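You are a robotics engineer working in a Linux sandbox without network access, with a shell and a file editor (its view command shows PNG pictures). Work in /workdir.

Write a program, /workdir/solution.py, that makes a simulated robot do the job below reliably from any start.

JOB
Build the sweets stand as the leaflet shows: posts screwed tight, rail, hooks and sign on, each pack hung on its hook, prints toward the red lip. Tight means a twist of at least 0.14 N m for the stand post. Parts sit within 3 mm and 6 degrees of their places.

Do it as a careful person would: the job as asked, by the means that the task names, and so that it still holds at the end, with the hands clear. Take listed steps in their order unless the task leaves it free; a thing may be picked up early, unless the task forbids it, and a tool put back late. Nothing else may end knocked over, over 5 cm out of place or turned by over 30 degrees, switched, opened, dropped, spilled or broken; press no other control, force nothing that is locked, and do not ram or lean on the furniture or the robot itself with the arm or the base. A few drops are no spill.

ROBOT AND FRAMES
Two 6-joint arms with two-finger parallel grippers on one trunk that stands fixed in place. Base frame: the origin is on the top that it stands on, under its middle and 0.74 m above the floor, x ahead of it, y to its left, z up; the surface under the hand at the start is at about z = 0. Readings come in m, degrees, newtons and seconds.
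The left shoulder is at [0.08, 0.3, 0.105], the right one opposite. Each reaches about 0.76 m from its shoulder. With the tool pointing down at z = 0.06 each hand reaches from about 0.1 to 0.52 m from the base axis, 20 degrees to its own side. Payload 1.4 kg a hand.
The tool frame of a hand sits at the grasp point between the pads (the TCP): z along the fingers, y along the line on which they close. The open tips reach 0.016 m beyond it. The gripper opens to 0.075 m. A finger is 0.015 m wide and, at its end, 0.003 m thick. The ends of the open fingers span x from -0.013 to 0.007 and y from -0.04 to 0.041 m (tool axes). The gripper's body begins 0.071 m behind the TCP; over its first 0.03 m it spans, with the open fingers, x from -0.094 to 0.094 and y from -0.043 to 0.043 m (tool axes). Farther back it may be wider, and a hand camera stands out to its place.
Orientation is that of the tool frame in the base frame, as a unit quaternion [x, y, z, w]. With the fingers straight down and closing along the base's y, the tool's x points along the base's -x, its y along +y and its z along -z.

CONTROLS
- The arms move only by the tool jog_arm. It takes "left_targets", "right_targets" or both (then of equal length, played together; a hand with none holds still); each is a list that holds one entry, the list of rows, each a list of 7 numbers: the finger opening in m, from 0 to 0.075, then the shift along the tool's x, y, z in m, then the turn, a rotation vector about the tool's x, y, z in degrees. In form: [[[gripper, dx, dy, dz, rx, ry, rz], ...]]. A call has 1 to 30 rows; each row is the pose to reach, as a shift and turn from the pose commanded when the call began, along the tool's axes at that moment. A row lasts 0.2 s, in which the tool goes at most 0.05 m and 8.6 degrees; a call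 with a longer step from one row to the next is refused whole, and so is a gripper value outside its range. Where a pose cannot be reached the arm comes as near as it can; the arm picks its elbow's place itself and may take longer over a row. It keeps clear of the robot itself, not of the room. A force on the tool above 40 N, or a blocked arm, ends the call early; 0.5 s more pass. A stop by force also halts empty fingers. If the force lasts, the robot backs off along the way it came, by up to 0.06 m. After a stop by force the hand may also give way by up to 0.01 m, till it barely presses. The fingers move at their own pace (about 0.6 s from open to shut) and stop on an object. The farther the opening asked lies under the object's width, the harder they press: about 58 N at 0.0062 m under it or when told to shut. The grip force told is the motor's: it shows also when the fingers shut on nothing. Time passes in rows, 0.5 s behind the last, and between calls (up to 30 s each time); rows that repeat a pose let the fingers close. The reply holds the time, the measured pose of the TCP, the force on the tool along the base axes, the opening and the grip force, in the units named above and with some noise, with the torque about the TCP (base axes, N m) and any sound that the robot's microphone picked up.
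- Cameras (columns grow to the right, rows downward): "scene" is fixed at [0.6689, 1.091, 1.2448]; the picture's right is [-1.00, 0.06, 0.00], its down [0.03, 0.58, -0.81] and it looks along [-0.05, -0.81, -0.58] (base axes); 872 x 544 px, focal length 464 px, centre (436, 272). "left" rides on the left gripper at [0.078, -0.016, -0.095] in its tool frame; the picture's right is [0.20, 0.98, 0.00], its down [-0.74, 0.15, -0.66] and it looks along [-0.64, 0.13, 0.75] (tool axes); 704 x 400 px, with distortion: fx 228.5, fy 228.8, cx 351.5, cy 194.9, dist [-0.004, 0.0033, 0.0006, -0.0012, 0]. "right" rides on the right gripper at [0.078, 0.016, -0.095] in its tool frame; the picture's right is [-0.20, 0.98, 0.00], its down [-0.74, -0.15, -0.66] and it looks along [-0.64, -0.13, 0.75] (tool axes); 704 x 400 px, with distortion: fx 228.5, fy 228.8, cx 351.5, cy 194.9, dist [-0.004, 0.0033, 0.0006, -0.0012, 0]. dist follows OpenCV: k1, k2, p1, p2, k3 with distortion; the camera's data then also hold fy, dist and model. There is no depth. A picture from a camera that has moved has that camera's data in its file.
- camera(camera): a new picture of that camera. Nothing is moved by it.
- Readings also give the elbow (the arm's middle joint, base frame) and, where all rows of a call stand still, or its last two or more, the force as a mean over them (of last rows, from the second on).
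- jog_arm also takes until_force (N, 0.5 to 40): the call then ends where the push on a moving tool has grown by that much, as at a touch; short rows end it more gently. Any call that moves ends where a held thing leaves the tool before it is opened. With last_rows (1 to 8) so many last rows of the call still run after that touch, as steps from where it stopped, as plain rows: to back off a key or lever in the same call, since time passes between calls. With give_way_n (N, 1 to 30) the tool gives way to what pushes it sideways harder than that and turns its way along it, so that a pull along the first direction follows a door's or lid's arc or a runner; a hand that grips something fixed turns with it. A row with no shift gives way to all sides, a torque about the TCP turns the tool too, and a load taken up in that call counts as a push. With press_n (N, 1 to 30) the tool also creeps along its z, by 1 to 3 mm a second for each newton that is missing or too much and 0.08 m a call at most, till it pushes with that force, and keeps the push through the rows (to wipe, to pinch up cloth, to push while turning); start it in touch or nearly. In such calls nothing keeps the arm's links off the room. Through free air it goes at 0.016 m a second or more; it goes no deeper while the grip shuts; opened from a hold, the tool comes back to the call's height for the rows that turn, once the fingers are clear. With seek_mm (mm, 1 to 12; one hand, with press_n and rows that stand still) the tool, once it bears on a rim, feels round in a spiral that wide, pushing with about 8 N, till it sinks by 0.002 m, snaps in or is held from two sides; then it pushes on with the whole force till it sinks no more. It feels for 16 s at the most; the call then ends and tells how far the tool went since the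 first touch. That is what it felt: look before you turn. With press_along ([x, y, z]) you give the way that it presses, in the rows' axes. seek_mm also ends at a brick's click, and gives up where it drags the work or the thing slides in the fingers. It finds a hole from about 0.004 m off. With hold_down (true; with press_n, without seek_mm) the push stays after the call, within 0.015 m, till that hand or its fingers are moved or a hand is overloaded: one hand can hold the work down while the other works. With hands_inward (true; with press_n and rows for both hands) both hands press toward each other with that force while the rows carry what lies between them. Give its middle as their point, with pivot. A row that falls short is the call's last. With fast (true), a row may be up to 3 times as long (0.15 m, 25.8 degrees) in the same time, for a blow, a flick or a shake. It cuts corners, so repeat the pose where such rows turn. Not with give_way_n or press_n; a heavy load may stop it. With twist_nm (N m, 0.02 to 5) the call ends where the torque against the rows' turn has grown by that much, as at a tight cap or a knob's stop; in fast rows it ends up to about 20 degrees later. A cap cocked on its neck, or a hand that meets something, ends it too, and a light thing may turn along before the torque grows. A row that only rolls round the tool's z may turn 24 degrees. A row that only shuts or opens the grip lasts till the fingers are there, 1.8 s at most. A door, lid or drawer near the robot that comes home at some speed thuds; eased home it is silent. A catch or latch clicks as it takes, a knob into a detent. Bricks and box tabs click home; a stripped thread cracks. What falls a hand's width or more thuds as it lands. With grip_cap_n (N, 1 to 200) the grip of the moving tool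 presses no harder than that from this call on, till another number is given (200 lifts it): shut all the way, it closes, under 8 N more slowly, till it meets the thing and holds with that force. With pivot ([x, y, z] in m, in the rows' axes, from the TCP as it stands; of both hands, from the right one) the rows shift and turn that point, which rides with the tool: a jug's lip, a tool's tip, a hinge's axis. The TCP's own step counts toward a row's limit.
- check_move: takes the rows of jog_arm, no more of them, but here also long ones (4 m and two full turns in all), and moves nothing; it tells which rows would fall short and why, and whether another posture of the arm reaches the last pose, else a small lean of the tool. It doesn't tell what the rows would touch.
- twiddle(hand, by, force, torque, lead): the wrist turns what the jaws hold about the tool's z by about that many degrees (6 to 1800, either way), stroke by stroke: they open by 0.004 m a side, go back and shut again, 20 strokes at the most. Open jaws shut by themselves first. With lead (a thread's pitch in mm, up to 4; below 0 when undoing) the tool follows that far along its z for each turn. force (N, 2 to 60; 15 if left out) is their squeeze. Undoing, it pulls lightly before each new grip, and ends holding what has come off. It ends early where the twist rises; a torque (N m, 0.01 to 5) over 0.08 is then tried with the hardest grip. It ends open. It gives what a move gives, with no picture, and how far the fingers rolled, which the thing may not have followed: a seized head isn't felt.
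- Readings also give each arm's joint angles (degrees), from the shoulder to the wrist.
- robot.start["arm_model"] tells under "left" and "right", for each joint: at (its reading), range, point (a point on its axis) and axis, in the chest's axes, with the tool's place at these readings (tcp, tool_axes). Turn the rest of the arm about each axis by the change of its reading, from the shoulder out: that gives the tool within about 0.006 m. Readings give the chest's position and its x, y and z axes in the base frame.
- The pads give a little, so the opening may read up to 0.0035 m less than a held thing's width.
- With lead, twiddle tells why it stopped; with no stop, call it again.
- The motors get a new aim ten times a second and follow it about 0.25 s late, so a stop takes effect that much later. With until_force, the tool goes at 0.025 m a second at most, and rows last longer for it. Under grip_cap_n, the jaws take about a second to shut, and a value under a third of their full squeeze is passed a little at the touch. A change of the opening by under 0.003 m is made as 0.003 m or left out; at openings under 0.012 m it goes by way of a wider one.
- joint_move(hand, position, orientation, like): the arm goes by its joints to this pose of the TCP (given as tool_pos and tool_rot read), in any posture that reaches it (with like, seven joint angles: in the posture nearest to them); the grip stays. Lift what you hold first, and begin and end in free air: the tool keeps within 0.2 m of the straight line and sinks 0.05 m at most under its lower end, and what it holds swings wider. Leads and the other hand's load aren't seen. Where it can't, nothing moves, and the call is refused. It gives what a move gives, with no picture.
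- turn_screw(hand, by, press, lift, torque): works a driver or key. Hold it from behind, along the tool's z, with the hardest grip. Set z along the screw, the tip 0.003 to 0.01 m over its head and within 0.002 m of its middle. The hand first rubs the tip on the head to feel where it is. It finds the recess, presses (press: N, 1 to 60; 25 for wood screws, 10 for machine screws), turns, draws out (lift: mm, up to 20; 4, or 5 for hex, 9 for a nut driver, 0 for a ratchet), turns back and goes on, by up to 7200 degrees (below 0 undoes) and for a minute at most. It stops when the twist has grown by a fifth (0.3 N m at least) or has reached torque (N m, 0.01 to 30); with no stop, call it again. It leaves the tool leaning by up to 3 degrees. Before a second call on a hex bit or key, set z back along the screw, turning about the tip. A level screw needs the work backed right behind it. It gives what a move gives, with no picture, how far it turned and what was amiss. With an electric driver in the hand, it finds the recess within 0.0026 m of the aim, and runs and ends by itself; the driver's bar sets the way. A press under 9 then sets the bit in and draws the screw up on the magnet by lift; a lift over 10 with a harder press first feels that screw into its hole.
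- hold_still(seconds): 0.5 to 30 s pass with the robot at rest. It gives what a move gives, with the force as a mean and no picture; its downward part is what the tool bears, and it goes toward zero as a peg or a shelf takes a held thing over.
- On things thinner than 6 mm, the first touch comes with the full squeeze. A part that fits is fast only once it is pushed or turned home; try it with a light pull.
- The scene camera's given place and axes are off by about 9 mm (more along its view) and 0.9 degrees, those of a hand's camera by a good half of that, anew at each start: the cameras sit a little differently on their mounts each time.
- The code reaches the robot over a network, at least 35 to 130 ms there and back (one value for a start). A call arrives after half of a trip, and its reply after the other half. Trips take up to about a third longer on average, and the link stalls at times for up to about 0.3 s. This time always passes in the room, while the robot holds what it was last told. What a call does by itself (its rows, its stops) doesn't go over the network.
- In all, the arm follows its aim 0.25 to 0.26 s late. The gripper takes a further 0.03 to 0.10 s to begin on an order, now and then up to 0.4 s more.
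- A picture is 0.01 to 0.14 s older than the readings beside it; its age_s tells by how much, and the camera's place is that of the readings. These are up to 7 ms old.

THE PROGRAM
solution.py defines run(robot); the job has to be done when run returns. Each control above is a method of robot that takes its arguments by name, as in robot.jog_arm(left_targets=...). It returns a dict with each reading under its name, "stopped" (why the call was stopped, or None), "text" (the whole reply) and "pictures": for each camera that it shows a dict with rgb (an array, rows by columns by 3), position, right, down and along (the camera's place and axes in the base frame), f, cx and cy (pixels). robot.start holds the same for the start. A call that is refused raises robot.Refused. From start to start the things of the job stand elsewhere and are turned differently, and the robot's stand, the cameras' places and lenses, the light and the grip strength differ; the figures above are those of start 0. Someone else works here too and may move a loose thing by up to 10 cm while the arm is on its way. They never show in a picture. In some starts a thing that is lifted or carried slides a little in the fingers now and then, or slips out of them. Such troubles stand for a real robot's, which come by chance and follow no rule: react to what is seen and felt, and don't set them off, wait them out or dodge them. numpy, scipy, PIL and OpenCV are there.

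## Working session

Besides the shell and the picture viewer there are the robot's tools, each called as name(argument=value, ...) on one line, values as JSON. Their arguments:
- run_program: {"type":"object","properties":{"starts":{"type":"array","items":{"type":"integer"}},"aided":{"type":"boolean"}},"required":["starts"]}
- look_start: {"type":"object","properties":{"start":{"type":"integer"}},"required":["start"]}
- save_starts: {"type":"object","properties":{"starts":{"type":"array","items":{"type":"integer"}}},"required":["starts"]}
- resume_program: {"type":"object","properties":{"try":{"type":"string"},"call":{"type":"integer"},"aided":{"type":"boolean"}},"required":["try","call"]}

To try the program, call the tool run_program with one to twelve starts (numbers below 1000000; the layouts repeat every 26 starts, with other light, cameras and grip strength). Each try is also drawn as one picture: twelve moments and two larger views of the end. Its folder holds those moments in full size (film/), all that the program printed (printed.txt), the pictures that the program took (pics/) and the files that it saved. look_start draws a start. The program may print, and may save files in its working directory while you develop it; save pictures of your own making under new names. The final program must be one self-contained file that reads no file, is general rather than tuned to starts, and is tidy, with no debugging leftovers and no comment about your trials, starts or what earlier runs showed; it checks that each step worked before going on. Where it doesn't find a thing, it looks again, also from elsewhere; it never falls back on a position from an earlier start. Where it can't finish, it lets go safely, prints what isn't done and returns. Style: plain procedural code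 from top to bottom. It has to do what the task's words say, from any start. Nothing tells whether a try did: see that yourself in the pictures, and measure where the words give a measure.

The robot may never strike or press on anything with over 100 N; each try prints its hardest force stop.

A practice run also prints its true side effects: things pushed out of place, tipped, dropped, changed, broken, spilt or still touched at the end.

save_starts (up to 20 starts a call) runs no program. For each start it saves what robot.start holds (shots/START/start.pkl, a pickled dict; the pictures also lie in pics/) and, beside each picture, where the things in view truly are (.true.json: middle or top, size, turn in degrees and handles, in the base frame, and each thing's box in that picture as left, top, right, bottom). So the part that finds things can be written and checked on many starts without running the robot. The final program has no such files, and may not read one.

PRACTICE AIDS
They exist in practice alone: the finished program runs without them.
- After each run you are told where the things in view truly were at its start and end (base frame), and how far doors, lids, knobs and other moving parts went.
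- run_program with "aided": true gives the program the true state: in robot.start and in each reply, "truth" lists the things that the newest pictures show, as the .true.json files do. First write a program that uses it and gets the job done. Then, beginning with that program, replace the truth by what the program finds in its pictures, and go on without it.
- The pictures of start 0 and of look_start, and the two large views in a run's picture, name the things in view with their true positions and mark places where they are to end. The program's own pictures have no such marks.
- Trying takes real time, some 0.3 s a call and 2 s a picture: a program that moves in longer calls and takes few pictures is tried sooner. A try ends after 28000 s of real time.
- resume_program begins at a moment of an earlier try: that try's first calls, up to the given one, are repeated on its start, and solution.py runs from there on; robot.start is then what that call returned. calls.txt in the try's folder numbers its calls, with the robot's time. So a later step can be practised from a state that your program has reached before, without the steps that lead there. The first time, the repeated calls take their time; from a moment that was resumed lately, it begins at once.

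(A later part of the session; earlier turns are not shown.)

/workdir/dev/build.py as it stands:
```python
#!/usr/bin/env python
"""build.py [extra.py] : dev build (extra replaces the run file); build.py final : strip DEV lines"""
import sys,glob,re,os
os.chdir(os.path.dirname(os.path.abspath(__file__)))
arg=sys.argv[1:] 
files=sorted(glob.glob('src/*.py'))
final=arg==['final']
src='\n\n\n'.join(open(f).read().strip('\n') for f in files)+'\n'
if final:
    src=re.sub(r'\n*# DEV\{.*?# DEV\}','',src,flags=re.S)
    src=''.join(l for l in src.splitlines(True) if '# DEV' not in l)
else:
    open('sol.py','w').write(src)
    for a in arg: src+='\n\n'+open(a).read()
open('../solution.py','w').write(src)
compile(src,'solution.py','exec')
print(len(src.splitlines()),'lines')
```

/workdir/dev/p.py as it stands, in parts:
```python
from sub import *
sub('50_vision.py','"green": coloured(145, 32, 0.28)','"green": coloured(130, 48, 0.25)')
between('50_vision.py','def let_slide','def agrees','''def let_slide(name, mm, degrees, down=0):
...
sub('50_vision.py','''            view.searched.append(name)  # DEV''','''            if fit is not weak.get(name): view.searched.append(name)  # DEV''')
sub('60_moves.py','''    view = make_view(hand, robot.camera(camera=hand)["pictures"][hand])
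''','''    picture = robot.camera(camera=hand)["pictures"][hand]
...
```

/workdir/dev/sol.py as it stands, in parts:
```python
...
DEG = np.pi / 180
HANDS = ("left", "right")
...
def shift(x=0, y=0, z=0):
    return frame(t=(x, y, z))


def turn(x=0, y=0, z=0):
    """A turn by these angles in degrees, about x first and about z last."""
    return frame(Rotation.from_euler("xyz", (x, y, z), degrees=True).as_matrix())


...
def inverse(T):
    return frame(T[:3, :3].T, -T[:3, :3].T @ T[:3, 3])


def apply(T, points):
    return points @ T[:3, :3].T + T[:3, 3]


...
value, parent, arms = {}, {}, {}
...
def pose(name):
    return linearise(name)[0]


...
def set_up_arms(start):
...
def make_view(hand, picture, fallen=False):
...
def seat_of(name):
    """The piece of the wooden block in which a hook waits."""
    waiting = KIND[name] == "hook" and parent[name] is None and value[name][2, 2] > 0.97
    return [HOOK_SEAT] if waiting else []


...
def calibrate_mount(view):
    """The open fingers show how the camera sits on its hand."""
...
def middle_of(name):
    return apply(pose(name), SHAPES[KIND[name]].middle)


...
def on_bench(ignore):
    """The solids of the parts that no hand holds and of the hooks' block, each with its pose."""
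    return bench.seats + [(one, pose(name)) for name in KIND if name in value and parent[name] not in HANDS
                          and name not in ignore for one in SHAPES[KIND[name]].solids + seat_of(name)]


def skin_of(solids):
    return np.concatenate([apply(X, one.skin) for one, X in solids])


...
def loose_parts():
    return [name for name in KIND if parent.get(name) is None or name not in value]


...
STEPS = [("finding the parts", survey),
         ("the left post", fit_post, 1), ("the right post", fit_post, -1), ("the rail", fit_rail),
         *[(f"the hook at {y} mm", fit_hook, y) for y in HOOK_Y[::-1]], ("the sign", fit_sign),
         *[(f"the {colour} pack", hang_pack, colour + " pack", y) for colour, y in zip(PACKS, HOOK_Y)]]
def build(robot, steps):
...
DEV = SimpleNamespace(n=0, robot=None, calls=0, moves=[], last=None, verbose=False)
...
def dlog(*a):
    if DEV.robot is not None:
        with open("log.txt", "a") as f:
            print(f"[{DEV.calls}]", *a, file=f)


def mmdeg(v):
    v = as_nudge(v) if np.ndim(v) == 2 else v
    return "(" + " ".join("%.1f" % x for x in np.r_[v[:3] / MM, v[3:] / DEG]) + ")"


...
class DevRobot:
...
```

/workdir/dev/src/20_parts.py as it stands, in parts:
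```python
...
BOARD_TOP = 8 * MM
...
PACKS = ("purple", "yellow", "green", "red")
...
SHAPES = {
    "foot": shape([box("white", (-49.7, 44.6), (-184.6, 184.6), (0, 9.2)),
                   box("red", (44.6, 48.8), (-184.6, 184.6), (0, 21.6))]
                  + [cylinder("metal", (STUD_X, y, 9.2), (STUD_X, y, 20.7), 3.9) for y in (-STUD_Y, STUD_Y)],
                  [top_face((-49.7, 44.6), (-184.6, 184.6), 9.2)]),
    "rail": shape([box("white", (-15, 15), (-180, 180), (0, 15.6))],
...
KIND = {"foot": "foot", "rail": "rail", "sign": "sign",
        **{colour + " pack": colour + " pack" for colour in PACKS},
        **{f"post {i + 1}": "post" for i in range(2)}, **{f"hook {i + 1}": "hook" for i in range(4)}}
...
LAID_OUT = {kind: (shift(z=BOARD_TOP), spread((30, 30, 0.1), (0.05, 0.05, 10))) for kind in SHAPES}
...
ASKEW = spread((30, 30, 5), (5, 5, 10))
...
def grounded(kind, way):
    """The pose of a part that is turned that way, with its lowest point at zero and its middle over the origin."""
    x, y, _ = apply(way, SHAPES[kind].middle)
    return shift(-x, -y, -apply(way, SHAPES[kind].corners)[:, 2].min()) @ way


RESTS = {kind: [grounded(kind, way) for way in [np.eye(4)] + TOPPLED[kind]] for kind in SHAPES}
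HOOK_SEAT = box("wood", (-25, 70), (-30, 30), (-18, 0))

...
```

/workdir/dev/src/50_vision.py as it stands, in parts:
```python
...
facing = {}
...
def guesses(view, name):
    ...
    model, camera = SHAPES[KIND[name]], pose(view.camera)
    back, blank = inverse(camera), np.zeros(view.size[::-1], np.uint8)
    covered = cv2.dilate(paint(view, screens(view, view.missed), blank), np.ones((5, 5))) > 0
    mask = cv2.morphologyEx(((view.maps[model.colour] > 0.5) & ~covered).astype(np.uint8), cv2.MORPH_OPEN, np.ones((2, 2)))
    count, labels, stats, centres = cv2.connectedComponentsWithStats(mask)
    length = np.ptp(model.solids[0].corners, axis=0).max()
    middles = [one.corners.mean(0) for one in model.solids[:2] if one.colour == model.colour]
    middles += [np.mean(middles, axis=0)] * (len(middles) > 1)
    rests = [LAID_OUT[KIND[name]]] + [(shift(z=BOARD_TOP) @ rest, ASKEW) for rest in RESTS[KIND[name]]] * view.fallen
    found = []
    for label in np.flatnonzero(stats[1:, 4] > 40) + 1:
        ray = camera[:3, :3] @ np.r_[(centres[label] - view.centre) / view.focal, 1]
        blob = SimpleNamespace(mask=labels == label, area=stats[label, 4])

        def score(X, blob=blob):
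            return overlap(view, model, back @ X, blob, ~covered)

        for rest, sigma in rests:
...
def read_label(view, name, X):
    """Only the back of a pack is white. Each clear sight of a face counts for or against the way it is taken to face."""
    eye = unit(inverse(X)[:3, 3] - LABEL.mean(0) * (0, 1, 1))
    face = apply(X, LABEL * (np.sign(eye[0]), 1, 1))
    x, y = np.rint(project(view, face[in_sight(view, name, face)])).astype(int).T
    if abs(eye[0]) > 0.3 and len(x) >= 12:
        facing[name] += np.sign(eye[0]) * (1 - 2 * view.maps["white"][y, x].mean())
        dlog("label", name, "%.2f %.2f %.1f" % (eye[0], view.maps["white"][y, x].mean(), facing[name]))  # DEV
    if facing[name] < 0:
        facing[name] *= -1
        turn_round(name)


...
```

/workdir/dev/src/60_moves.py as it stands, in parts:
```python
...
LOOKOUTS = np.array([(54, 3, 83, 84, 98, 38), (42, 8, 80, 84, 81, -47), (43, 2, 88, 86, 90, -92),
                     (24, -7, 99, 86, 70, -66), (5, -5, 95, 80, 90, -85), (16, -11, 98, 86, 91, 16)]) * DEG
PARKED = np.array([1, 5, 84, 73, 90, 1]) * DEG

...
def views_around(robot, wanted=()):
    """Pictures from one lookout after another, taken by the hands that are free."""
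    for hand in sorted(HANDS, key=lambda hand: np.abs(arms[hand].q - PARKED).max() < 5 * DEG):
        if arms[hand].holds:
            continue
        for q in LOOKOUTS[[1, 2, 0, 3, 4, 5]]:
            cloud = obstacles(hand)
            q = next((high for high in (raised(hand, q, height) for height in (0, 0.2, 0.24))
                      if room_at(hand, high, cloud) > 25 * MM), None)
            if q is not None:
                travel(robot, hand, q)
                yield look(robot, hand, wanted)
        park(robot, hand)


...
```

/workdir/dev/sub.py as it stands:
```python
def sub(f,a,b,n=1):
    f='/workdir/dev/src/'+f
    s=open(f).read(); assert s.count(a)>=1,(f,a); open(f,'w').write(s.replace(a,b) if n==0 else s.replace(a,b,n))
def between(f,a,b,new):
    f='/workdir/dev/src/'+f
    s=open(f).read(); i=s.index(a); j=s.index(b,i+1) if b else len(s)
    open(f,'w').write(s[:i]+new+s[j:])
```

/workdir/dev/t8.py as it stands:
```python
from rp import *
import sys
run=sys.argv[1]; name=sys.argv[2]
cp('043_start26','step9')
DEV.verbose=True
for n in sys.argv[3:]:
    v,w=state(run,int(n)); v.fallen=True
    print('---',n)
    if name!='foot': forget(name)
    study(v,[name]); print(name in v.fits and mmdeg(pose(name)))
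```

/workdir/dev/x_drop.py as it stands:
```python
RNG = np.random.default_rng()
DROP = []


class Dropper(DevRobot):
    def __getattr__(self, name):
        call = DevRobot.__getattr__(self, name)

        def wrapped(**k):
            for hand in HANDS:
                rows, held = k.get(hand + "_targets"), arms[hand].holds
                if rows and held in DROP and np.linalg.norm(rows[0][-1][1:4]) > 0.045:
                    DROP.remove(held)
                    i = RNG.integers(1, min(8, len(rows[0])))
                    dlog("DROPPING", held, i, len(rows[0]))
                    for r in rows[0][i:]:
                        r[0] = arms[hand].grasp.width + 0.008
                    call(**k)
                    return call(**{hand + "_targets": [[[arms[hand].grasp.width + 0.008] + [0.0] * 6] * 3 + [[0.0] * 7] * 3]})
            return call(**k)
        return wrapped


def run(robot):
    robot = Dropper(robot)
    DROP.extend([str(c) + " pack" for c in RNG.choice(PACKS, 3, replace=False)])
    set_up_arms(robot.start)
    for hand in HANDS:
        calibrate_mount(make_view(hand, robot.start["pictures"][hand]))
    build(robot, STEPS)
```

```bash
cd /workdir/dev; cp -r src src_bak4; cat > /tmp/e.py <<'E'
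from sub import *
sub('50_vision.py','''    """Only the back of a pack is white. Each clear sight of a face counts for or against the way it is taken to face."""''',
'''    """A pack's colour shows in the print on its front alone. Each clear sight of a face counts for or against its pose."""''')
sub('50_vision.py','''        facing[name] += np.sign(eye[0]) * (1 - 2 * view.maps["white"][y, x].mean())
        dlog("label", name, "%.2f %.2f %.1f" % (eye[0], view.maps["white"][y, x].mean(), facing[name]))  # DEV
''','''        printed = (view.maps[SHAPES[name].colour][y, x] > 0.5).mean() > 0.08
        facing[name] += np.sign(eye[0]) * (1 if printed else -view.maps["white"][y, x].mean())
        dlog("label", name, "%.2f %.2f %d %.1f" % (eye[0], view.maps["white"][y, x].mean(), printed, facing[name]))  # DEV
''')
sub('20_parts.py','''HOOK_SEAT =''','''PROPPED = {colour + " pack": [grounded(colour + " pack", turn(y=lean)) for lean in (-60, -30, 30, 60)] for colour in PACKS}
HOOK_SEAT =''')
sub('50_vision.py','''    rests = [LAID_OUT[KIND[name]]] + [(shift(z=BOARD_TOP) @ rest, ASKEW) for rest in RESTS[KIND[name]]] * view.fallen
''','''    falls = RESTS[KIND[name]] + PROPPED.get(KIND[name], []) if view.fallen else []
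    rests = [LAID_OUT[KIND[name]]] + [(shift(z=BOARD_TOP) @ rest, ASKEW) for rest in falls]
''')
sub('60_moves.py','''PARKED =''','''SIDE_LOOKS = np.array([(-15, -30, 108, 86, 90, -90), (45, -30, 108, 86, 90, 0), (-35, -30, 108, 86, 90, -90),
                       (5, -15, 100, 86, 90, 45), (5, -15, 100, 86, 90, -45)]) * DEG
PARKED =''')
sub('60_moves.py','for q in LOOKOUTS[[1, 2, 0, 3, 4, 5]]:','for q in [*SIDE_LOOKS, *LOOKOUTS[::-1]]:')
E
python /tmp/e.py 2>&1 || (cp /tmp/e.py e_.py; python e_.py; rm e_.py); ./build.py; time python t8.py 045_start17 'yellow pack' 108 111
```

```text
Traceback (most recent call last):
  File "/tmp/e.py", line 1, in <module>
    from sub import *
ModuleNotFoundError: No module named 'sub'
1877 lines
--- 108
yellow pack (233.4 -275.2 8.0 -0.0 0.0 57.6) 40 0.19 0.30 0.61
yellow pack (233.4 -275.1 8.0 -0.0 -0.0 -122.6) 39 0.21 0.31 0.64
yellow pack (231.5 -290.0 10.3 -4.0 8.0 58.2) 42 0.20 0.36 0.59
yellow pack (231.3 -288.8 9.8 -8.6 -4.4 -121.9) 43 0.19 0.35 0.57
yellow pack (293.3 -379.4 12.8 -0.9 43.4 1.8) 126 0.99 0.99 2.76
yellow pack (298.9 -331.4 12.0 43.2 5.6 -163.5) 44 0.12 0.14 0.36
yellow pack (293.1 -379.2 12.9 -0.8 43.5 1.8) 128 0.95 0.97 2.69
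yellow pack (365.2 -362.5 16.8 -56.8 4.7 170.1) 100 0.34 0.41 0.90
yellow pack (293.3 -379.7 12.6 -0.2 44.5 1.2) 122 0.97 0.98 2.73
yellow pack (355.1 -361.0 18.2 93.8 3.0 -142.6) 87 0.35 0.39 0.94
yellow pack (279.4 -319.9 28.8 89.5 40.3 49.3) 29 0.48 0.66 1.74
yellow pack (340.7 -352.9 34.0 65.2 -90.6 -94.2) 41 0.48 0.56 1.61
(293.9 -379.2 12.7 -0.9 43.4 1.8)
--- 111
yellow pack (293.0 -378.6 13.3 -1.1 43.2 1.6) 148 0.82 0.91 2.44
yellow pack (365.9 -393.8 23.8 -59.3 20.3 167.6) 82 0.33 0.46 0.89
yellow pack (292.1 -378.2 13.9 -0.1 45.5 0.9) 145 0.81 0.90 2.42
yellow pack (360.3 -399.0 27.9 -91.2 18.4 122.1) 100 0.33 0.41 0.93
yellow pack (335.4 -388.5 8.0 -0.0 -0.0 -5.2) 113 0.33 0.39 1.21
yellow pack (334.4 -389.9 8.0 -0.0 0.0 165.9) 83 0.21 0.31 0.76
yellow pack (320.0 -389.7 5.6 -13.5 14.3 8.6) 116 0.56 0.66 1.84
yellow pack (324.3 -391.3 4.8 -19.9 -21.0 -168.3) 75 0.39 0.53 1.23
yellow pack (283.1 -372.6 22.3 15.5 79.5 -7.3) 131 0.45 0.55 1.51
yellow pack (360.6 -397.1 25.0 -108.6 12.1 116.8) 122 0.35 0.45 1.10
(293.5 -378.6 13.2 -1.1 43.2 1.7)
real	0m4.440s
user	0m5.853s
sys	0m0.056s
```

```bash
cd /workdir/dev; ls ../runs | tail -30 | tr '\n' ' '; (OMP_NUM_THREADS=1 timeout 560 python t6.py survey 0 > /tmp/a0.txt 2>&1 &  OMP_NUM_THREADS=1 timeout 560 python t6.py f 11 150 > /tmp/a1.txt 2>&1; wait); cat /tmp/a0.txt /tmp/a1.txt
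```

```text
036_start11 036_start12 036_start13 036_start14 036_start15 036_start8 036_start9 037_start16 038_start16 039_start10 040_start17 040_start18 040_start19 040_start20 040_start21 040_start22 040_start23 040_start24 040_start25 040_start26 040_start27 040_start28 041_start26 042_start26 043_start26 044_start26 045_start17 045_start22 045_start23 045_start24 036_start10 13 13 [] [np.float64(3.9), np.float64(2.0), np.float64(2.9), np.float64(2.0)] 10s
036_start12 13 13 [] [np.float64(2.9), np.float64(2.0), np.float64(2.8), np.float64(2.0)] 10s
036_start14 13 13 [] [np.float64(2.7), np.float64(1.9), np.float64(2.9), np.float64(2.0)] 11s
036_start8 13 13 [] [np.float64(2.9), np.float64(2.0), np.float64(2.9), np.float64(2.0)] 12s
040_start17 13 13 [] [np.float64(3.0), np.float64(2.0), np.float64(2.8), np.float64(2.0)] 10s
040_start19 13 13 [] [np.float64(2.9), np.float64(2.0), np.float64(2.9), np.float64(2.0)] 10s
040_start21 13 13 [] [np.float64(2.6), np.float64(1.9), np.float64(2.9), np.float64(1.9)] 10s
040_start23 13 13 [] [np.float64(2.7), np.float64(1.8), np.float64(2.7), np.float64(1.9)] 11s
040_start25 13 13 [] [np.float64(2.9), np.float64(2.0), np.float64(2.9), np.float64(2.0)] 9s
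040_start27 13 13 [] [np.float64(2.4), np.float64(1.5), np.float64(2.4), np.float64(1.1)] 9s
22 128
```

```bash
cd /workdir/dev; cat > x_move.py <<'E'
RNG = np.random.default_rng()
MOVE = []
plain_take = take


def displace(names):
    others = KDTree(skin_of(on_bench(names + [n for n in KIND if parent.get(n) in names]))[:, :2])
    for _ in range(3000):
        a, r = RNG.uniform(0, 2 * np.pi), RNG.uniform(0.03, 0.1)
        around = shift(*np.mean([middle_of(n) for n in names], axis=0))
        D = shift(r * np.cos(a), r * np.sin(a)) @ around @ turn(z=RNG.uniform(-25, 25) * (RNG.random() < 0.6)) @ inverse(around)
        pts = apply(D, skin_of([(one, pose(n)) for n in names for one in SHAPES[KIND[n]].solids + seat_of(n)]))[::5, :2]
        if others.query(pts)[0].min() > 0.012 and pts[:, 0].max() < 0.46 and pts[:, 0].min() > 0.13 and np.abs(pts[:, 1] + 0.034).max() < 0.39:
            for n in names:
                value[n] = D @ value[n]
            dlog("MOVED", names, "%.3f %.0f" % (r, a / DEG), mmdeg(D))
            return
    dlog("NOT MOVED", names)


def take(robot, kind, places, lift):
    if kind in MOVE:
        MOVE.remove(kind)
        names = [n for n in loose_parts() if KIND[n] == kind and n in value]
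        for group in [names] if kind == "hook" else [[n] for n in names]:
            displace(group)
    elif "foot " + kind in MOVE:
        MOVE.remove("foot " + kind)
        displace(["foot"])
    return plain_take(robot, kind, places, lift)


def run(robot):
    robot = DevRobot(robot)
    MOVE.extend(["post", "rail", "hook", "sign", "purple pack", "yellow pack", "green pack", "red pack", "foot post", "foot red pack"])
    set_up_arms(robot.start)
    for hand in HANDS:
        calibrate_mount(make_view(hand, robot.start["pictures"][hand]))
    build(robot, STEPS)
E
./build.py x_move.py
```

```text
1918 lines
```

run_program(starts=[2,3], aided=true)

```text
start 2: the program ran to its end; ended at 1372 s after 863 calls; force stops 0; side effects: none; picture: runs/046_start2/film.png
truly, at the start (base frame, m): hook rail middle [0.325, -0.034, 0.016], turned 89.0 degrees; header sign middle [0.4, -0.034, 0.037], turned 91.0 degrees; display hook middle [0.362, 0.211, 0.028], turned 90.0 degrees; haw flakes pack middle [0.27, -0.279, 0.056], turned 94.0 degrees; display hook middle [0.362, 0.266, 0.028], turned 90.0 degrees; mint drops pack middle [0.355, -0.369, 0.056], turned 87.0 degrees; ginger candy pack middle [0.27, -0.369, 0.056], turned 92.0 degrees; display hook middle [0.277, 0.266, 0.028], turned 90.0 degrees; plum candy pack middle [0.355, -0.279, 0.056], turned 85.0 degrees; stand post middle [0.17, -0.279, 0.072], turned 89.0 degrees; stand post middle [0.17, 0.211, 0.072], turned 90.0 degrees; hook block middle [0.293, 0.238, 0.017], turned 90.0 degrees; spice box middle [0.355, 0.517, 0.035], turned 87.0 degrees; sesame paste jar middle [0.235, 0.52, 0.033], turned 94.0 degrees; sweets stand board middle [0.285, -0.034, 0.004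], turned 90.0 degrees; stand foot middle [0.225, -0.034, 0.019], turned 90.0 degrees
truly, at the end (base frame, m): hook rail middle [0.197, -0.035, 0.122], turned 90.0 degrees; header sign middle [0.197, -0.034, 0.159], turned 90.0 degrees; display hook middle [0.225, -0.073, 0.13], turned 90.0 degrees; haw flakes pack middle [0.235, -0.152, 0.101], turned 90.0 degrees; display hook middle [0.225, -0.152, 0.13], turned 90.0 degrees; mint drops pack middle [0.236, -0.073, 0.101], turned 90.0 degrees; display hook middle [0.225, 0.004, 0.13], turned 90.0 degrees; ginger candy pack middle [0.237, 0.004, 0.101], turned 90.0 degrees; plum candy pack middle [0.237, 0.082, 0.102], turned 90.0 degrees; stand post middle [0.197, -0.2, 0.082], turned 79.0 degrees; stand post middle [0.197, 0.13, 0.082], turned 79.0 degrees; hook block middle [0.292, 0.238, 0.017], turned 90.0 degrees; spice box middle [0.355, 0.517, 0.035], turned 87.0 degrees; sesame paste jar middle [0.235, 0.52, 0.033], turned 94.0 degrees; sweets stand board middle [0.285, -0.035, 0.004], turned 90.0 degrees; stand foot middle [0.224, -0.035, 0.019], turned 90.0 degrees
Trouble: the post 2 is not where the hand reached for it
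Trouble: the stand is not where the hand went
Trouble: the rail is not where the hand reached for it
Trouble: the hook 2 is not where the hand reached for it
Trouble: the hook 2 is not where the hand reached for it
Trouble: the hook 1 is not where the hand reached for it
Trouble: the hook 3 is not where the hand reached for it
Trouble: the hook 1 is not where the hand reached for it
Trouble: the hook 1 is not where the hand reached for it
Trouble: the hook 4 is not where the hand reached for it
Trouble: the sign is not where the hand reached for it
Trouble: the purple pack is not where the hand reached for it
Trouble: the yellow pack is not where the hand reached for it
Trouble: the green pack is not where the hand reached for it
Trouble: no hand can bring the red pack to its place
Trouble: the stand is not where the hand went

start 3: the program ran to its end; ended at 1376 s after 853 calls; force stops 0; side effects: none; picture: runs/046_start3/film.png
truly, at the start (base frame, m): hook rail middle [0.325, -0.034, 0.016], turned 89.0 degrees; header sign middle [0.4, -0.034, 0.037], turned 91.0 degrees; display hook middle [0.362, 0.211, 0.028], turned 90.0 degrees; haw flakes pack middle [0.27, -0.279, 0.056], turned 94.0 degrees; display hook middle [0.362, 0.266, 0.028], turned 90.0 degrees; mint drops pack middle [0.355, -0.369, 0.056], turned 87.0 degrees; display hook middle [0.277, 0.211, 0.028], turned 90.0 degrees; ginger candy pack middle [0.27, -0.369, 0.056], turned 92.0 degrees; display hook middle [0.277, 0.266, 0.028], turned 90.0 degrees; plum candy pack middle [0.355, -0.279, 0.056], turned 85.0 degrees; stand post middle [0.17, -0.279, 0.072], turned 90.0 degrees; stand post middle [0.17, 0.211, 0.072], turned 90.0 degrees; hook block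 middle [0.293, 0.238, 0.017], turned 90.0 degrees; spice box middle [0.355, 0.517, 0.035], turned 87.0 degrees; sesame paste jar middle [0.235, 0.52, 0.033], turned 94.0 degrees; sweets stand board middle [0.285, -0.034, 0.004], turned 90.0 degrees
truly, at the end (base frame, m): hook rail middle [0.198, -0.034, 0.122], turned 90.0 degrees; header sign middle [0.197, -0.035, 0.159], turned 90.0 degrees; display hook middle [0.226, 0.082, 0.13], turned 90.0 degrees; haw flakes pack middle [0.238, -0.152, 0.101], turned 89.0 degrees; display hook middle [0.226, -0.152, 0.13], turned 90.0 degrees; mint drops pack middle [0.238, -0.073, 0.102], turned 90.0 degrees; display hook middle [0.226, 0.004, 0.13], turned 90.0 degrees; ginger candy pack middle [0.237, 0.004, 0.101], turned 91.0 degrees; display hook middle [0.226, -0.073, 0.13], turned 90.0 degrees; plum candy pack middle [0.239, 0.082, 0.102], turned 90.0 degrees; stand post middle [0.198, -0.2, 0.082], turned 91.0 degrees; stand post middle [0.198, 0.13, 0.082], turned 78.0 degrees; hook block middle [0.292, 0.238, 0.017], turned 90.0 degrees; spice box middle [0.355, 0.517, 0.035], turned 87.0 degrees; sesame paste jar middle [0.235, 0.52, 0.033], turned 94.0 degrees; sweets stand board middle [0.285, -0.035, 0.004], turned 90.0 degrees
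Trouble: the post 2 is not where the hand reached for it
Trouble: the stand is not where the hand went
Trouble: no hand can bring the rail to its place
Trouble: the hook 3 is not where the hand reached for it
Trouble: the hook 4 is not where the hand reached for it
Trouble: no hand can bring the hook to its place
Trouble: no hand can bring the hook to its place
Trouble: the sign is not where the hand reached for it
Trouble: the purple pack is not where the hand reached for it
Trouble: the yellow pack is not where the hand reached for it
Trouble: the green pack is not where the hand reached for it
Trouble: the red pack is not where the hand reached for it
Trouble: the stand is not where the hand went
```

```bash
cd /workdir/dev; grep -n "MOVED\|TROUBLE\|FETCH" ../runs/046_start2/log.txt | cut -c1-150; echo; grep -n "MOVED\|TROUBLE\|FETCH" ../runs/046_start3/log.txt | cut -c1-150
```

```text
25:[30] MOVED ['post 1'] 0.049 37 (115.0 59.2 0.0 0.0 0.0 -14.3)
26:[30] MOVED ['post 2'] 0.031 65 (111.8 -17.6 0.0 0.0 0.0 24.5)
27:[30] FETCH post 2 left (-0.6 -1.1 88.0 155.9 90.0 -0.0) pitch 0
29:[37] TROUBLE the post 2 is not where the hand reached for it [('hook rail', [0.325, -0.034, 0.016], 89.0, 0), ('header si', [0.4, -0.034, 0.037], 9
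31:[39] MOVED ['foot'] 0.030 162 (-28.7 9.5 0.0 0.0 0.0 0.0)
32:[39] FETCH post 2 left (-0.6 1.1 88.0 -155.9 90.0 0.0) pitch 0
54:[66] TROUBLE the stand is not where the hand went [('hook rail', [0.325, -0.034, 0.016], 89.0, 0), ('header si', [0.4, -0.034, 0.037], 91.0, 0), ('
60:[79] FETCH post 2 left (-0.6 1.1 88.0 -155.9 90.0 0.0) pitch 0
126:[164] FETCH post 1 right (-1.2 0.0 88.0 -180.0 0.0 0.0) pitch 0
205:[250] MOVED ['rail'] 0.070 260 (-12.6 -69.1 0.0 0.0 0.0 0.0)
206:[250] FETCH rail right (-0.0 -1.5 22.0 -122.0 122.0 10.7) pitch 10
208:[259] TROUBLE the rail is not where the hand reached for it [('hook rail', [0.325, -0.035, 0.016], 89.0, 0), ('header si', [0.399, -0.035, 0.037],
239:[282] FETCH rail right (-0.0 1.5 22.0 122.0 122.0 -10.7) pitch 10
275:[318] MOVED ['hook 1', 'hook 2', 'hook 3', 'hook 4'] 0.064 350 (62.9 -10.6 0.0 0.0 0.0 0.0)
276:[318] FETCH hook 2 left (-0.0 5.1 27.7 114.6 114.6 -23.3) pitch 23
278:[327] TROUBLE the hook 2 is not where the hand reached for it [('hook rail', [0.197, -0.035, 0.122], 90.0, 0), ('header si', [0.399, -0.035, 0.037
280:[329] FETCH hook 2 left (-0.0 5.1 27.7 114.6 114.6 -23.3) pitch 23
282:[335] TROUBLE the hook 2 is not where the hand reached for it [('hook rail', [0.197, -0.035, 0.122], 90.0, 0), ('header si', [0.399, -0.035, 0.037
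284:[337] FETCH hook 1 left (-0.0 5.1 27.7 114.6 114.6 -23.3) pitch 23
286:[343] TROUBLE the hook 1 is not where the hand reached for it [('hook rail', [0.197, -0.035, 0.122], 90.0, 0), ('header si', [0.399, -0.035, 0.037
288:[345] FETCH hook 2 left (-0.0 5.1 27.7 114.6 114.6 -23.3) pitch 23
334:[380] FETCH hook 3 left (-0.0 3.2 28.2 118.7 118.7 -16.7) pitch 16
336:[387] TROUBLE the hook 3 is not where the hand reached for it [('hook rail', [0.197, -0.035, 0.122], 90.0, 0), ('header si', [0.399, -0.035, 0.037
338:[389] FETCH hook 1 left (-0.0 5.9 27.4 112.8 112.8 -26.1) pitch 26
342:[399] TROUBLE the hook 1 is not where the hand reached for it [('hook rail', [0.197, -0.035, 0.122], 90.0, 0), ('header si', [0.399, -0.035, 0.037
344:[401] FETCH hook 3 left (-0.0 3.2 28.2 118.7 118.7 -16.7) pitch 16
370:[429] FETCH hook 1 left (-0.0 1.5 28.5 122.0 122.0 -10.7) pitch 10
372:[436] TROUBLE the hook 1 is not where the hand reached for it [('hook rail', [0.197, -0.035, 0.122], 90.0, 0), ('header si', [0.399, -0.035, 0.037
374:[438] FETCH hook 1 left (-0.0 5.9 27.4 112.8 112.8 -26.1) pitch 26
404:[468] FETCH hook 4 left (-0.0 1.5 28.5 122.0 122.0 -10.7) pitch 10
406:[475] TROUBLE the hook 4 is not where the hand reached for it [('hook rail', [0.197, -0.035, 0.122], 90.0, 0), ('header si', [0.399, -0.035, 0.037
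414:[490] FETCH hook 4 left (-0.0 1.5 28.5 122.0 122.0 -10.7) pitch 10
448:[527] MOVED ['sign'] 0.067 305 (38.4 -55.3 0.0 0.0 0.0 0.0)
449:[527] FETCH sign right (-11.7 -3.2 49.7 -118.7 118.7 16.7) pitch 16
451:[537] TROUBLE the sign is not where the hand reached for it [('hook rail', [0.197, -0.035, 0.122], 90.0, 0), ('header si', [0.399, -0.035, 0.037],
482:[559] FETCH sign right (-11.7 -3.2 49.7 -118.7 118.7 16.7) pitch 16
511:[590] MOVED ['purple pack'] 0.056 128 (-34.4 44.5 0.0 0.0 0.0 0.0)
512:[590] FETCH purple pack right (-0.0 14.6 88.9 -112.8 112.8 26.1) pitch 26
514:[598] TROUBLE the purple pack is not where the hand reached for it [('hook rail', [0.197, -0.035, 0.122], 90.0, 0), ('header si', [0.197, -0.034, 
539:[615] FETCH purple pack right (-0.0 14.6 88.9 -112.8 112.8 26.1) pitch 26
583:[652] MOVED ['yellow pack'] 0.044 31 (37.9 23.2 0.0 0.0 0.0 0.0)
584:[652] FETCH yellow pack right (-0.0 19.0 90.0 -122.0 122.0 10.7) pitch 10
586:[658] TROUBLE the yellow pack is not where the hand reached for it [('hook rail', [0.197, -0.035, 0.122], 90.0, 0), ('header si', [0.197, -0.034, 
599:[667] FETCH yellow pack right (-0.0 19.0 90.0 -122.0 122.0 10.7) pitch 10
648:[709] MOVED ['green pack'] 0.091 109 (-29.7 85.5 0.0 0.0 0.0 0.0)
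649:[709] FETCH green pack right (-0.0 19.0 90.0 -122.0 122.0 10.7) pitch 10
651:[715] TROUBLE the green pack is not where the hand reached for it [('hook rail', [0.197, -0.035, 0.122], 90.0, 0), ('header si', [0.197, -0.034, 0
662:[726] FETCH green pack right (-0.0 19.0 90.0 -122.0 122.0 10.7) pitch 10
700:[764] MOVED ['red pack'] 0.060 160 (-4.6 59.8 0.0 0.0 0.0 -9.7)
701:[766] TROUBLE no hand can bring the red pack to its place [('hook rail', [0.197, -0.035, 0.122], 90.0, 0), ('header si', [0.197, -0.034, 0.159], 9
703:[768] MOVED ['foot'] 0.067 340 (99.3 59.9 0.0 0.0 0.0 -24.8)
710:[780] FETCH red pack right (-0.0 19.0 90.0 -122.0 122.0 10.7) pitch 10
725:[813] TROUBLE the stand is not where the hand went [('hook rail', [0.197, -0.035, 0.122], 90.0, 0), ('header si', [0.197, -0.034, 0.159], 90.0, 0)
731:[827] FETCH red pack right (-0.0 19.0 90.0 -122.0 122.0 10.7) pitch 10

25:[30] MOVED ['post 1'] 0.047 277 (6.1 -46.5 0.0 0.0 0.0 0.0)
26:[30] MOVED ['post 2'] 0.032 285 (-27.7 4.8 0.0 0.0 0.0 -10.6)
27:[30] FETCH post 2 left (-0.6 1.1 88.0 -155.9 90.0 0.0) pitch 0
29:[36] TROUBLE the post 2 is not where the hand reached for it [('hook rail', [0.325, -0.034, 0.016], 89.0, 0), ('header si', [0.4, -0.034, 0.037], 9
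31:[38] MOVED ['foot'] 0.038 227 (-26.0 -27.5 0.0 0.0 0.0 0.0)
32:[38] FETCH post 2 left (0.6 1.1 88.0 -90.0 155.9 0.0) pitch 0
54:[69] TROUBLE the stand is not where the hand went [('hook rail', [0.325, -0.034, 0.016], 89.0, 0), ('header si', [0.4, -0.034, 0.037], 91.0, 0), ('
60:[82] FETCH post 2 left (0.6 1.1 88.0 -90.0 155.9 0.0) pitch 0
120:[162] FETCH post 1 right (-1.2 0.0 88.0 -180.0 0.0 0.0) pitch 0
201:[247] MOVED ['rail'] 0.031 319 (23.4 -20.4 0.0 0.0 0.0 0.0)
202:[249] TROUBLE no hand can bring the rail to its place [('hook rail', [0.325, -0.035, 0.016], 89.0, 0), ('header si', [0.399, -0.035, 0.037], 91.0,
213:[266] FETCH rail right (-0.0 1.5 22.0 122.0 122.0 -10.7) pitch 10
252:[307] MOVED ['hook 1', 'hook 2', 'hook 3', 'hook 4'] 0.081 165 (-78.3 21.1 0.0 0.0 0.0 0.0)
253:[307] FETCH hook 3 left (-0.0 5.9 27.4 112.8 112.8 -26.1) pitch 26
255:[315] TROUBLE the hook 3 is not where the hand reached for it [('hook rail', [0.198, -0.034, 0.122], 90.0, 0), ('header si', [0.399, -0.035, 0.037
257:[317] FETCH hook 3 left (-0.0 5.9 27.4 112.8 112.8 -26.1) pitch 26
288:[347] FETCH hook 4 left (-0.0 3.2 28.2 118.7 118.7 -16.7) pitch 16
290:[354] TROUBLE the hook 4 is not where the hand reached for it [('hook rail', [0.198, -0.034, 0.122], 90.0, 0), ('header si', [0.399, -0.035, 0.037
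299:[368] FETCH hook 4 left (-0.0 4.3 28.0 116.4 116.4 -20.5) pitch 20
326:[400] TROUBLE no hand can bring the hook to its place [('hook rail', [0.198, -0.034, 0.122], 90.0, 0), ('header si', [0.399, -0.035, 0.037], 91.0,
337:[417] FETCH hook 2 left (-0.0 5.9 27.4 112.8 112.8 -26.1) pitch 26
363:[447] TROUBLE no hand can bring the hook to its place [('hook rail', [0.198, -0.034, 0.122], 90.0, 0), ('header si', [0.399, -0.035, 0.037], 91.0,
375:[464] FETCH hook 1 left (-0.0 1.5 28.5 122.0 122.0 -10.7) pitch 10
402:[493] MOVED ['sign'] 0.096 68 (38.4 102.1 0.0 0.0 0.0 -1.9)
403:[493] FETCH sign left (-11.7 4.3 49.5 116.4 116.4 -20.5) pitch 20
406:[501] TROUBLE the sign is not where the hand reached for it [('hook rail', [0.198, -0.034, 0.122], 90.0, 0), ('header si', [0.399, -0.035, 0.037],
425:[533] FETCH sign right (-11.7 -3.2 49.7 -118.7 118.7 16.7) pitch 16
459:[569] MOVED ['purple pack'] 0.073 55 (44.3 63.4 0.0 0.0 0.0 -0.6)
460:[569] FETCH purple pack right (-0.0 14.6 88.9 -112.8 112.8 26.1) pitch 26
462:[576] TROUBLE the purple pack is not where the hand reached for it [('hook rail', [0.198, -0.034, 0.122], 90.0, 0), ('header si', [0.197, -0.035, 
488:[594] FETCH purple pack right (-0.0 14.6 88.9 -112.8 112.8 26.1) pitch 26
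535:[630] MOVED ['yellow pack'] 0.049 30 (42.3 24.7 0.0 0.0 0.0 0.0)
536:[630] FETCH yellow pack right (-0.0 19.0 90.0 -122.0 122.0 10.7) pitch 10
538:[637] TROUBLE the yellow pack is not where the hand reached for it [('hook rail', [0.198, -0.034, 0.122], 90.0, 0), ('header si', [0.197, -0.035, 
551:[646] FETCH yellow pack right (-0.0 19.0 90.0 -122.0 122.0 10.7) pitch 10
592:[683] MOVED ['green pack'] 0.042 160 (-39.7 14.3 0.0 0.0 0.0 0.0)
593:[683] FETCH green pack right (-0.0 19.0 90.0 -122.0 122.0 10.7) pitch 10
595:[690] TROUBLE the green pack is not where the hand reached for it [('hook rail', [0.198, -0.034, 0.122], 90.0, 0), ('header si', [0.197, -0.035, 0
606:[699] FETCH green pack right (-0.0 19.0 90.0 -122.0 122.0 10.7) pitch 10
648:[744] MOVED ['red pack'] 0.064 339 (59.8 -22.4 0.0 0.0 0.0 0.0)
649:[744] FETCH red pack right (-0.0 19.0 90.0 -122.0 122.0 10.7) pitch 10
651:[750] TROUBLE the red pack is not where the hand reached for it [('hook rail', [0.198, -0.034, 0.122], 90.0, 0), ('header si', [0.197, -0.035, 0.1
653:[752] MOVED ['foot'] 0.052 354 (60.5 31.0 0.0 0.0 0.0 -9.5)
660:[762] FETCH red pack right (-0.0 13.6 88.5 -110.4 110.4 29.6) pitch 30
677:[797] TROUBLE the stand is not where the hand went [('hook rail', [0.198, -0.034, 0.122], 90.0, 0), ('header si', [0.197, -0.035, 0.159], 90.0, 0)
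683:[810] FETCH red pack right (-0.0 19.0 90.0 -122.0 122.0 10.7) pitch 10
```

```bash
cd /workdir/dev; sed -i 's/    DROP.extend(.*/    DROP.extend(["post 1", "post 2", "rail", "sign"])/' x_drop.py; ./build.py x_drop.py
```

```text
1909 lines
```

run_program(starts=[4,5,6], aided=true)

```text
start 4: the program ran to its end; ended at 1214 s after 626 calls; force stops 0; side effects: none; picture: runs/047_start4/film.png
truly, at the start (base frame, m): hook rail middle [0.325, -0.034, 0.016], turned 89.0 degrees; header sign middle [0.4, -0.034, 0.037], turned 91.0 degrees; display hook middle [0.362, 0.211, 0.028], turned 90.0 degrees; haw flakes pack middle [0.27, -0.279, 0.056], turned 94.0 degrees; display hook middle [0.362, 0.266, 0.028], turned 90.0 degrees; mint drops pack middle [0.355, -0.369, 0.056], turned 87.0 degrees; display hook middle [0.277, 0.211, 0.028], turned 90.0 degrees; ginger candy pack middle [0.27, -0.369, 0.056], turned 92.0 degrees; display hook middle [0.277, 0.266, 0.028], turned 90.0 degrees; plum candy pack middle [0.355, -0.279, 0.056], turned 85.0 degrees; stand post middle [0.17, -0.279, 0.072], turned 90.0 degrees; stand post middle [0.17, 0.211, 0.072], turned 90.0 degrees; hook block middle [0.293, 0.238, 0.017], turned 90.0 degrees; spice box middle [0.355, 0.517, 0.035], turned 87.0 degrees; sesame paste jar middle [0.235, 0.52, 0.033], turned 94.0 degrees; sweets stand board middle [0.285, -0.034, 0.004], turned 90.0 degrees
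truly, at the end (base frame, m): hook rail middle [0.198, -0.034, 0.122], turned 90.0 degrees; header sign middle [0.424, 0.008, 0.021], turned 88.0 degrees; display hook middle [0.224, 0.082, 0.132], turned 89.0 degrees; haw flakes pack middle [0.27, -0.28, 0.056], turned 94.0 degrees; display hook middle [0.225, 0.004, 0.132], turned 89.0 degrees; mint drops pack middle [0.355, -0.37, 0.056], turned 87.0 degrees; display hook middle [0.225, -0.074, 0.132], turned 88.0 degrees; ginger candy pack middle [0.27, -0.37, 0.056], turned 92.0 degrees; display hook middle [0.225, -0.151, 0.132], turned 89.0 degrees; plum candy pack middle [0.355, -0.28, 0.056], turned 85.0 degrees; stand post middle [0.198, -0.2, 0.082], turned 96.0 degrees; hook block middle [0.292, 0.238, 0.017], turned 90.0 degrees; spice box middle [0.355, 0.517, 0.035], turned 87.0 degrees; sesame paste jar middle [0.235, 0.52, 0.033], turned 94.0 degrees; sweets stand board middle [0.285, -0.035, 0.004], turned 90.0 degrees; stand foot middle [0.224, -0.035, 0.019], turned 90.0 degrees
Trouble: the post 2 has slipped out of the fingers
solution.py:1418: RuntimeWarning: invalid value encountered in arccos
  dlog("FETCH", name, hand, mmdeg(grasp.pose), "pitch %.0f" % (np.arccos(-grasp.pose[2, 2]) / DEG))  # DEV
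Trouble: the post 1 has slipped out of the fingers
Trouble: the rail has slipped out of the fingers
Trouble: the sign has slipped out of the fingers
Trouble: no hand can bring the sign to its place
Trouble: no hand can bring the sign to its place
Trouble: no hand can bring the sign to its place
Trouble: no hand can bring the sign to its place
Trouble: no hand can bring the sign to its place
Trouble: no hand can bring the sign to its place
Not done: the sign, the purple pack, the yellow pack, the green pack, the red pack

start 5: the program ran to its end; ended at 615 s after 265 calls; force stops 0; side effects: none; picture: runs/047_start5/film.png
truly, at the start (base frame, m): hook rail middle [0.325, -0.034, 0.016], turned 89.0 degrees; header sign middle [0.4, -0.034, 0.037], turned 91.0 degrees; display hook middle [0.362, 0.211, 0.028], turned 90.0 degrees; haw flakes pack middle [0.27, -0.279, 0.056], turned 94.0 degrees; display hook middle [0.362, 0.266, 0.028], turned 90.0 degrees; mint drops pack middle [0.355, -0.369, 0.056], turned 87.0 degrees; display hook middle [0.277, 0.211, 0.028], turned 90.0 degrees; ginger candy pack middle [0.27, -0.369, 0.056], turned 92.0 degrees; display hook middle [0.277, 0.266, 0.028], turned 90.0 degrees; plum candy pack middle [0.355, -0.279, 0.056], turned 85.0 degrees; stand post middle [0.17, -0.279, 0.072], turned 89.0 degrees; stand post middle [0.17, 0.211, 0.072], turned 90.0 degrees; hook block middle [0.293, 0.239, 0.017], turned 90.0 degrees; spice box middle [0.355, 0.517, 0.035], turned 87.0 degrees; sesame paste jar middle [0.235, 0.52, 0.033], turned 94.0 degrees; sweets stand board middle [0.285, -0.034, 0.004], turned 90.0 degrees
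truly, at the end (base frame, m): hook rail middle [0.325, -0.034, 0.016], turned 89.0 degrees; header sign middle [0.4, -0.034, 0.037], turned 91.0 degrees; display hook middle [0.362, 0.211, 0.028], turned 90.0 degrees; haw flakes pack middle [0.27, -0.279, 0.056], turned 94.0 degrees; display hook middle [0.362, 0.266, 0.028], turned 90.0 degrees; mint drops pack middle [0.355, -0.369, 0.056], turned 87.0 degrees; display hook middle [0.277, 0.211, 0.028], turned 90.0 degrees; ginger candy pack middle [0.272, -0.369, 0.056], turned 87.0 degrees; display hook middle [0.277, 0.266, 0.028], turned 90.0 degrees; plum candy pack middle [0.355, -0.279, 0.056], turned 85.0 degrees; stand post middle [0.231, -0.306, 0.021], turned 25.0 degrees; stand post middle [0.198, 0.131, 0.082], turned 74.0 degrees; stand foot middle [0.225, -0.034, 0.019], turned 90.0 degrees; sweets stand board middle [0.285, -0.034, 0.004], turned 90.0 degrees; sweet box leaflet middle [-0.176, -0.254, 0.145], turned 90.0 degrees; bag tray middle [0.145, -0.625, 0.022], turned 90.0 degrees
Trouble: the post 1 has slipped out of the fingers
Trouble: the post 2 has slipped out of the fingers
Trouble: no hand can bring the post to its place
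Trouble: no hand can bring the post to its place
Trouble: no hand can bring the post to its place
Trouble: the post 2 is not where the hand reached for it
Trouble: no hand can bring the post to its place
Trouble: there is no free way for the left hand
Not done: the right post, the rail, the hook at -117 mm, the hook at -39 mm, the hook at 39 mm, the hook at 117 mm, the sign, the purple pack, the yellow pack, the green pack, the red pack
Trouble: there is no free way for the left hand
Trouble: there is no free way for the left hand
Trouble: there is no free way for the left hand
Not done: taking the hands away

start 6: the program ran to its end; ended at 800 s after 384 calls; force stops 0; side effects: none; picture: runs/047_start6/film.png
truly, at the start (base frame, m): hook rail middle [0.325, -0.034, 0.016], turned 89.0 degrees; header sign middle [0.4, -0.034, 0.037], turned 91.0 degrees; display hook middle [0.362, 0.211, 0.028], turned 90.0 degrees; haw flakes pack middle [0.27, -0.279, 0.056], turned 94.0 degrees; display hook middle [0.362, 0.266, 0.028], turned 90.0 degrees; mint drops pack middle [0.355, -0.369, 0.056], turned 87.0 degrees; display hook middle [0.277, 0.211, 0.028], turned 90.0 degrees; ginger candy pack middle [0.27, -0.369, 0.056], turned 92.0 degrees; display hook middle [0.277, 0.266, 0.028], turned 90.0 degrees; plum candy pack middle [0.355, -0.279, 0.056], turned 85.0 degrees; stand post middle [0.17, -0.279, 0.072], turned 90.0 degrees; stand post middle [0.17, 0.211, 0.072], turned 90.0 degrees; hook block middle [0.293, 0.238, 0.017], turned 90.0 degrees; spice box middle [0.355, 0.517, 0.035], turned 87.0 degrees; sesame paste jar middle [0.235, 0.52, 0.033], turned 94.0 degrees; sweets stand board middle [0.285, -0.034, 0.004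], turned 90.0 degrees
truly, at the end (base frame, m): hook rail middle [0.353, -0.003, 0.016], turned 90.0 degrees; header sign middle [0.399, -0.034, 0.037], turned 91.0 degrees; display hook middle [0.362, 0.211, 0.028], turned 90.0 degrees; haw flakes pack middle [0.27, -0.28, 0.056], turned 94.0 degrees; display hook middle [0.362, 0.266, 0.028], turned 90.0 degrees; mint drops pack middle [0.355, -0.369, 0.056], turned 87.0 degrees; display hook middle [0.277, 0.21, 0.028], turned 90.0 degrees; ginger candy pack middle [0.27, -0.37, 0.056], turned 92.0 degrees; display hook middle [0.277, 0.265, 0.028], turned 90.0 degrees; plum candy pack middle [0.355, -0.279, 0.056], turned 85.0 degrees; stand post middle [0.198, -0.2, 0.082], turned 75.0 degrees; stand post middle [0.198, 0.13, 0.082], turned 116.0 degrees; hook block middle [0.292, 0.238, 0.017], turned 90.0 degrees; spice box middle [0.355, 0.517, 0.035], turned 87.0 degrees; sesame paste jar middle [0.235, 0.52, 0.033], turned 94.0 degrees; sweets stand board middle [0.285, -0.035, 0.004], turned 90.0 degrees
Trouble: the post 2 has slipped out of the fingers
solution.py:1418: RuntimeWarning: invalid value encountered in arccos
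  dlog("FETCH", name, hand, mmdeg(grasp.pose), "pitch %.0f" % (np.arccos(-grasp.pose[2, 2]) / DEG))  # DEV
Trouble: the post 1 has slipped out of the fingers
Trouble: the rail has slipped out of the fingers
Trouble: no hand can bring the rail to its place
Trouble: no hand can bring the rail to its place
Trouble: no hand can bring the rail to its place
Trouble: no hand can bring the rail to its place
Trouble: no hand can bring the rail to its place
Trouble: no hand can bring the rail to its place
Not done: the rail, the hook at -117 mm, the hook at -39 mm, the hook at 39 mm, the hook at 117 mm, the sign, the purple pack, the yellow pack, the green pack, the red pack
```

```bash
cd /workdir/dev; for s in 4 5 6; do echo == $s; grep -n "DROPPING\|TROUBLE\|FETCH\|STOP\|PUT\|tight" ../runs/047_start$s/log.txt | cut -c1-170 | sed 's/\[(.*//' ; done
```

```text
== 4
25:[30] FETCH post 2 left (0.6 -1.1 88.0 90.0 155.9 -0.0) pitch 0
34:[43] DROPPING post 2 2 4
35:[48] TROUBLE the post 2 has slipped out of the fingers 
45:[61] FETCH post 2 left (0.6 -1.1 88.0 90.0 155.9 -0.0) pitch 0
119:[151] FETCH post 1 right (-1.1 -0.6 88.0 173.9 46.6 -0.0) pitch nan
142:[170] DROPPING post 1 1 4
143:[175] TROUBLE the post 1 has slipped out of the fingers 
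157:[186] FETCH post 1 right (-0.6 -1.1 88.0 155.9 90.0 -0.0) pitch 0
235:[266] FETCH rail right (-0.0 1.5 22.0 122.0 122.0 -10.7) pitch 10
244:[287] DROPPING rail 1 7
245:[294] TROUBLE the rail has slipped out of the fingers 
261:[307] FETCH rail right (-0.0 -1.5 22.0 -122.0 122.0 10.7) pitch 10
292:[343] FETCH hook 1 left (-0.0 5.9 27.4 112.8 112.8 -26.1) pitch 26
328:[376] FETCH hook 3 left (-0.0 5.9 27.4 112.8 112.8 -26.1) pitch 26
357:[403] FETCH hook 2 left (-0.0 1.5 28.5 122.0 122.0 -10.7) pitch 10
382:[435] FETCH hook 4 left (-0.0 1.5 28.5 122.0 122.0 -10.7) pitch 10
404:[461] FETCH sign right (-11.7 -3.2 49.7 -118.7 118.7 16.7) pitch 16
413:[478] DROPPING sign 6 8
414:[485] TROUBLE the sign has slipped out of the fingers 
442:[509] TROUBLE no hand can bring the sign to its place 
470:[532] TROUBLE no hand can bring the sign to its place 
498:[556] TROUBLE no hand can bring the sign to its place 
525:[575] TROUBLE no hand can bring the sign to its place 
553:[599] TROUBLE no hand can bring the sign to its place 
581:[623] TROUBLE no hand can bring the sign to its place 
== 5
25:[30] FETCH post 1 left (0.6 1.1 88.0 -90.0 155.9 0.0) pitch 0
34:[44] DROPPING post 1 2 4
35:[49] TROUBLE the post 1 has slipped out of the fingers 
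45:[67] FETCH post 1 left (-0.6 -1.1 88.0 155.9 90.0 -0.0) pitch 0
110:[147] FETCH post 2 right (1.1 0.6 88.0 -46.6 173.9 0.0) pitch 0
133:[168] DROPPING post 2 2 4
134:[173] TROUBLE the post 2 has slipped out of the fingers 
148:[186] TROUBLE no hand can bring the post to its place 
162:[198] TROUBLE no hand can bring the post to its place 
176:[212] TROUBLE no hand can bring the post to its place 
191:[222] STOP 0.032820949343918715 0.5444229596476405 0.620934129655868 left (-13.1 0.0 73.3 163.1 -0.0 76.1) (170.0 210.0 8.0 0.0 0.0 30.0)
192:[224] tight way 0.011159852636483586 0.009181277642043755
197:[233] TROUBLE the post 2 is not where the hand reached for it 
199:[237] TROUBLE no hand can bring the post to its place 
201:[239] tight way -0.007793482504966611 -0.002089623374230713
202:[241] TROUBLE there is no free way for the left hand 
205:[243] tight way -0.00887785358630195 -0.008618756973414137
206:[245] TROUBLE there is no free way for the left hand 
214:[253] tight way -0.008878491213333319 -0.00859801874588313
215:[255] TROUBLE there is no free way for the left hand 
223:[263] tight way -0.008878491213333319 -0.00859801874588313
224:[265] TROUBLE there is no free way for the left hand 
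== 6
26:[30] FETCH post 2 left (-0.0 -1.2 88.0 127.3 127.3 -0.0) pitch 0
35:[49] DROPPING post 2 1 4
36:[54] TROUBLE the post 2 has slipped out of the fingers 
46:[69] FETCH post 2 left (-0.0 -1.2 88.0 127.3 127.3 -0.0) pitch 0
103:[145] FETCH post 1 right (-1.1 -0.6 88.0 173.9 46.6 -0.0) pitch nan
127:[166] DROPPING post 1 1 4
128:[171] TROUBLE the post 1 has slipped out of the fingers 
144:[184] FETCH post 1 right (1.1 0.6 88.0 -46.6 173.9 0.0) pitch 0
222:[266] FETCH rail right (-0.0 -1.5 22.0 -122.0 122.0 10.7) pitch 10
231:[284] DROPPING rail 4 7
232:[292] TROUBLE the rail has slipped out of the fingers 
251:[309] TROUBLE no hand can bring the rail to its place 
271:[323] TROUBLE no hand can bring the rail to its place 
289:[337] TROUBLE no hand can bring the rail to its place 
308:[354] TROUBLE no hand can bring the rail to its place 
327:[368] TROUBLE no hand can bring the rail to its place 
346:[381] TROUBLE no hand can bring the rail to its place 
```

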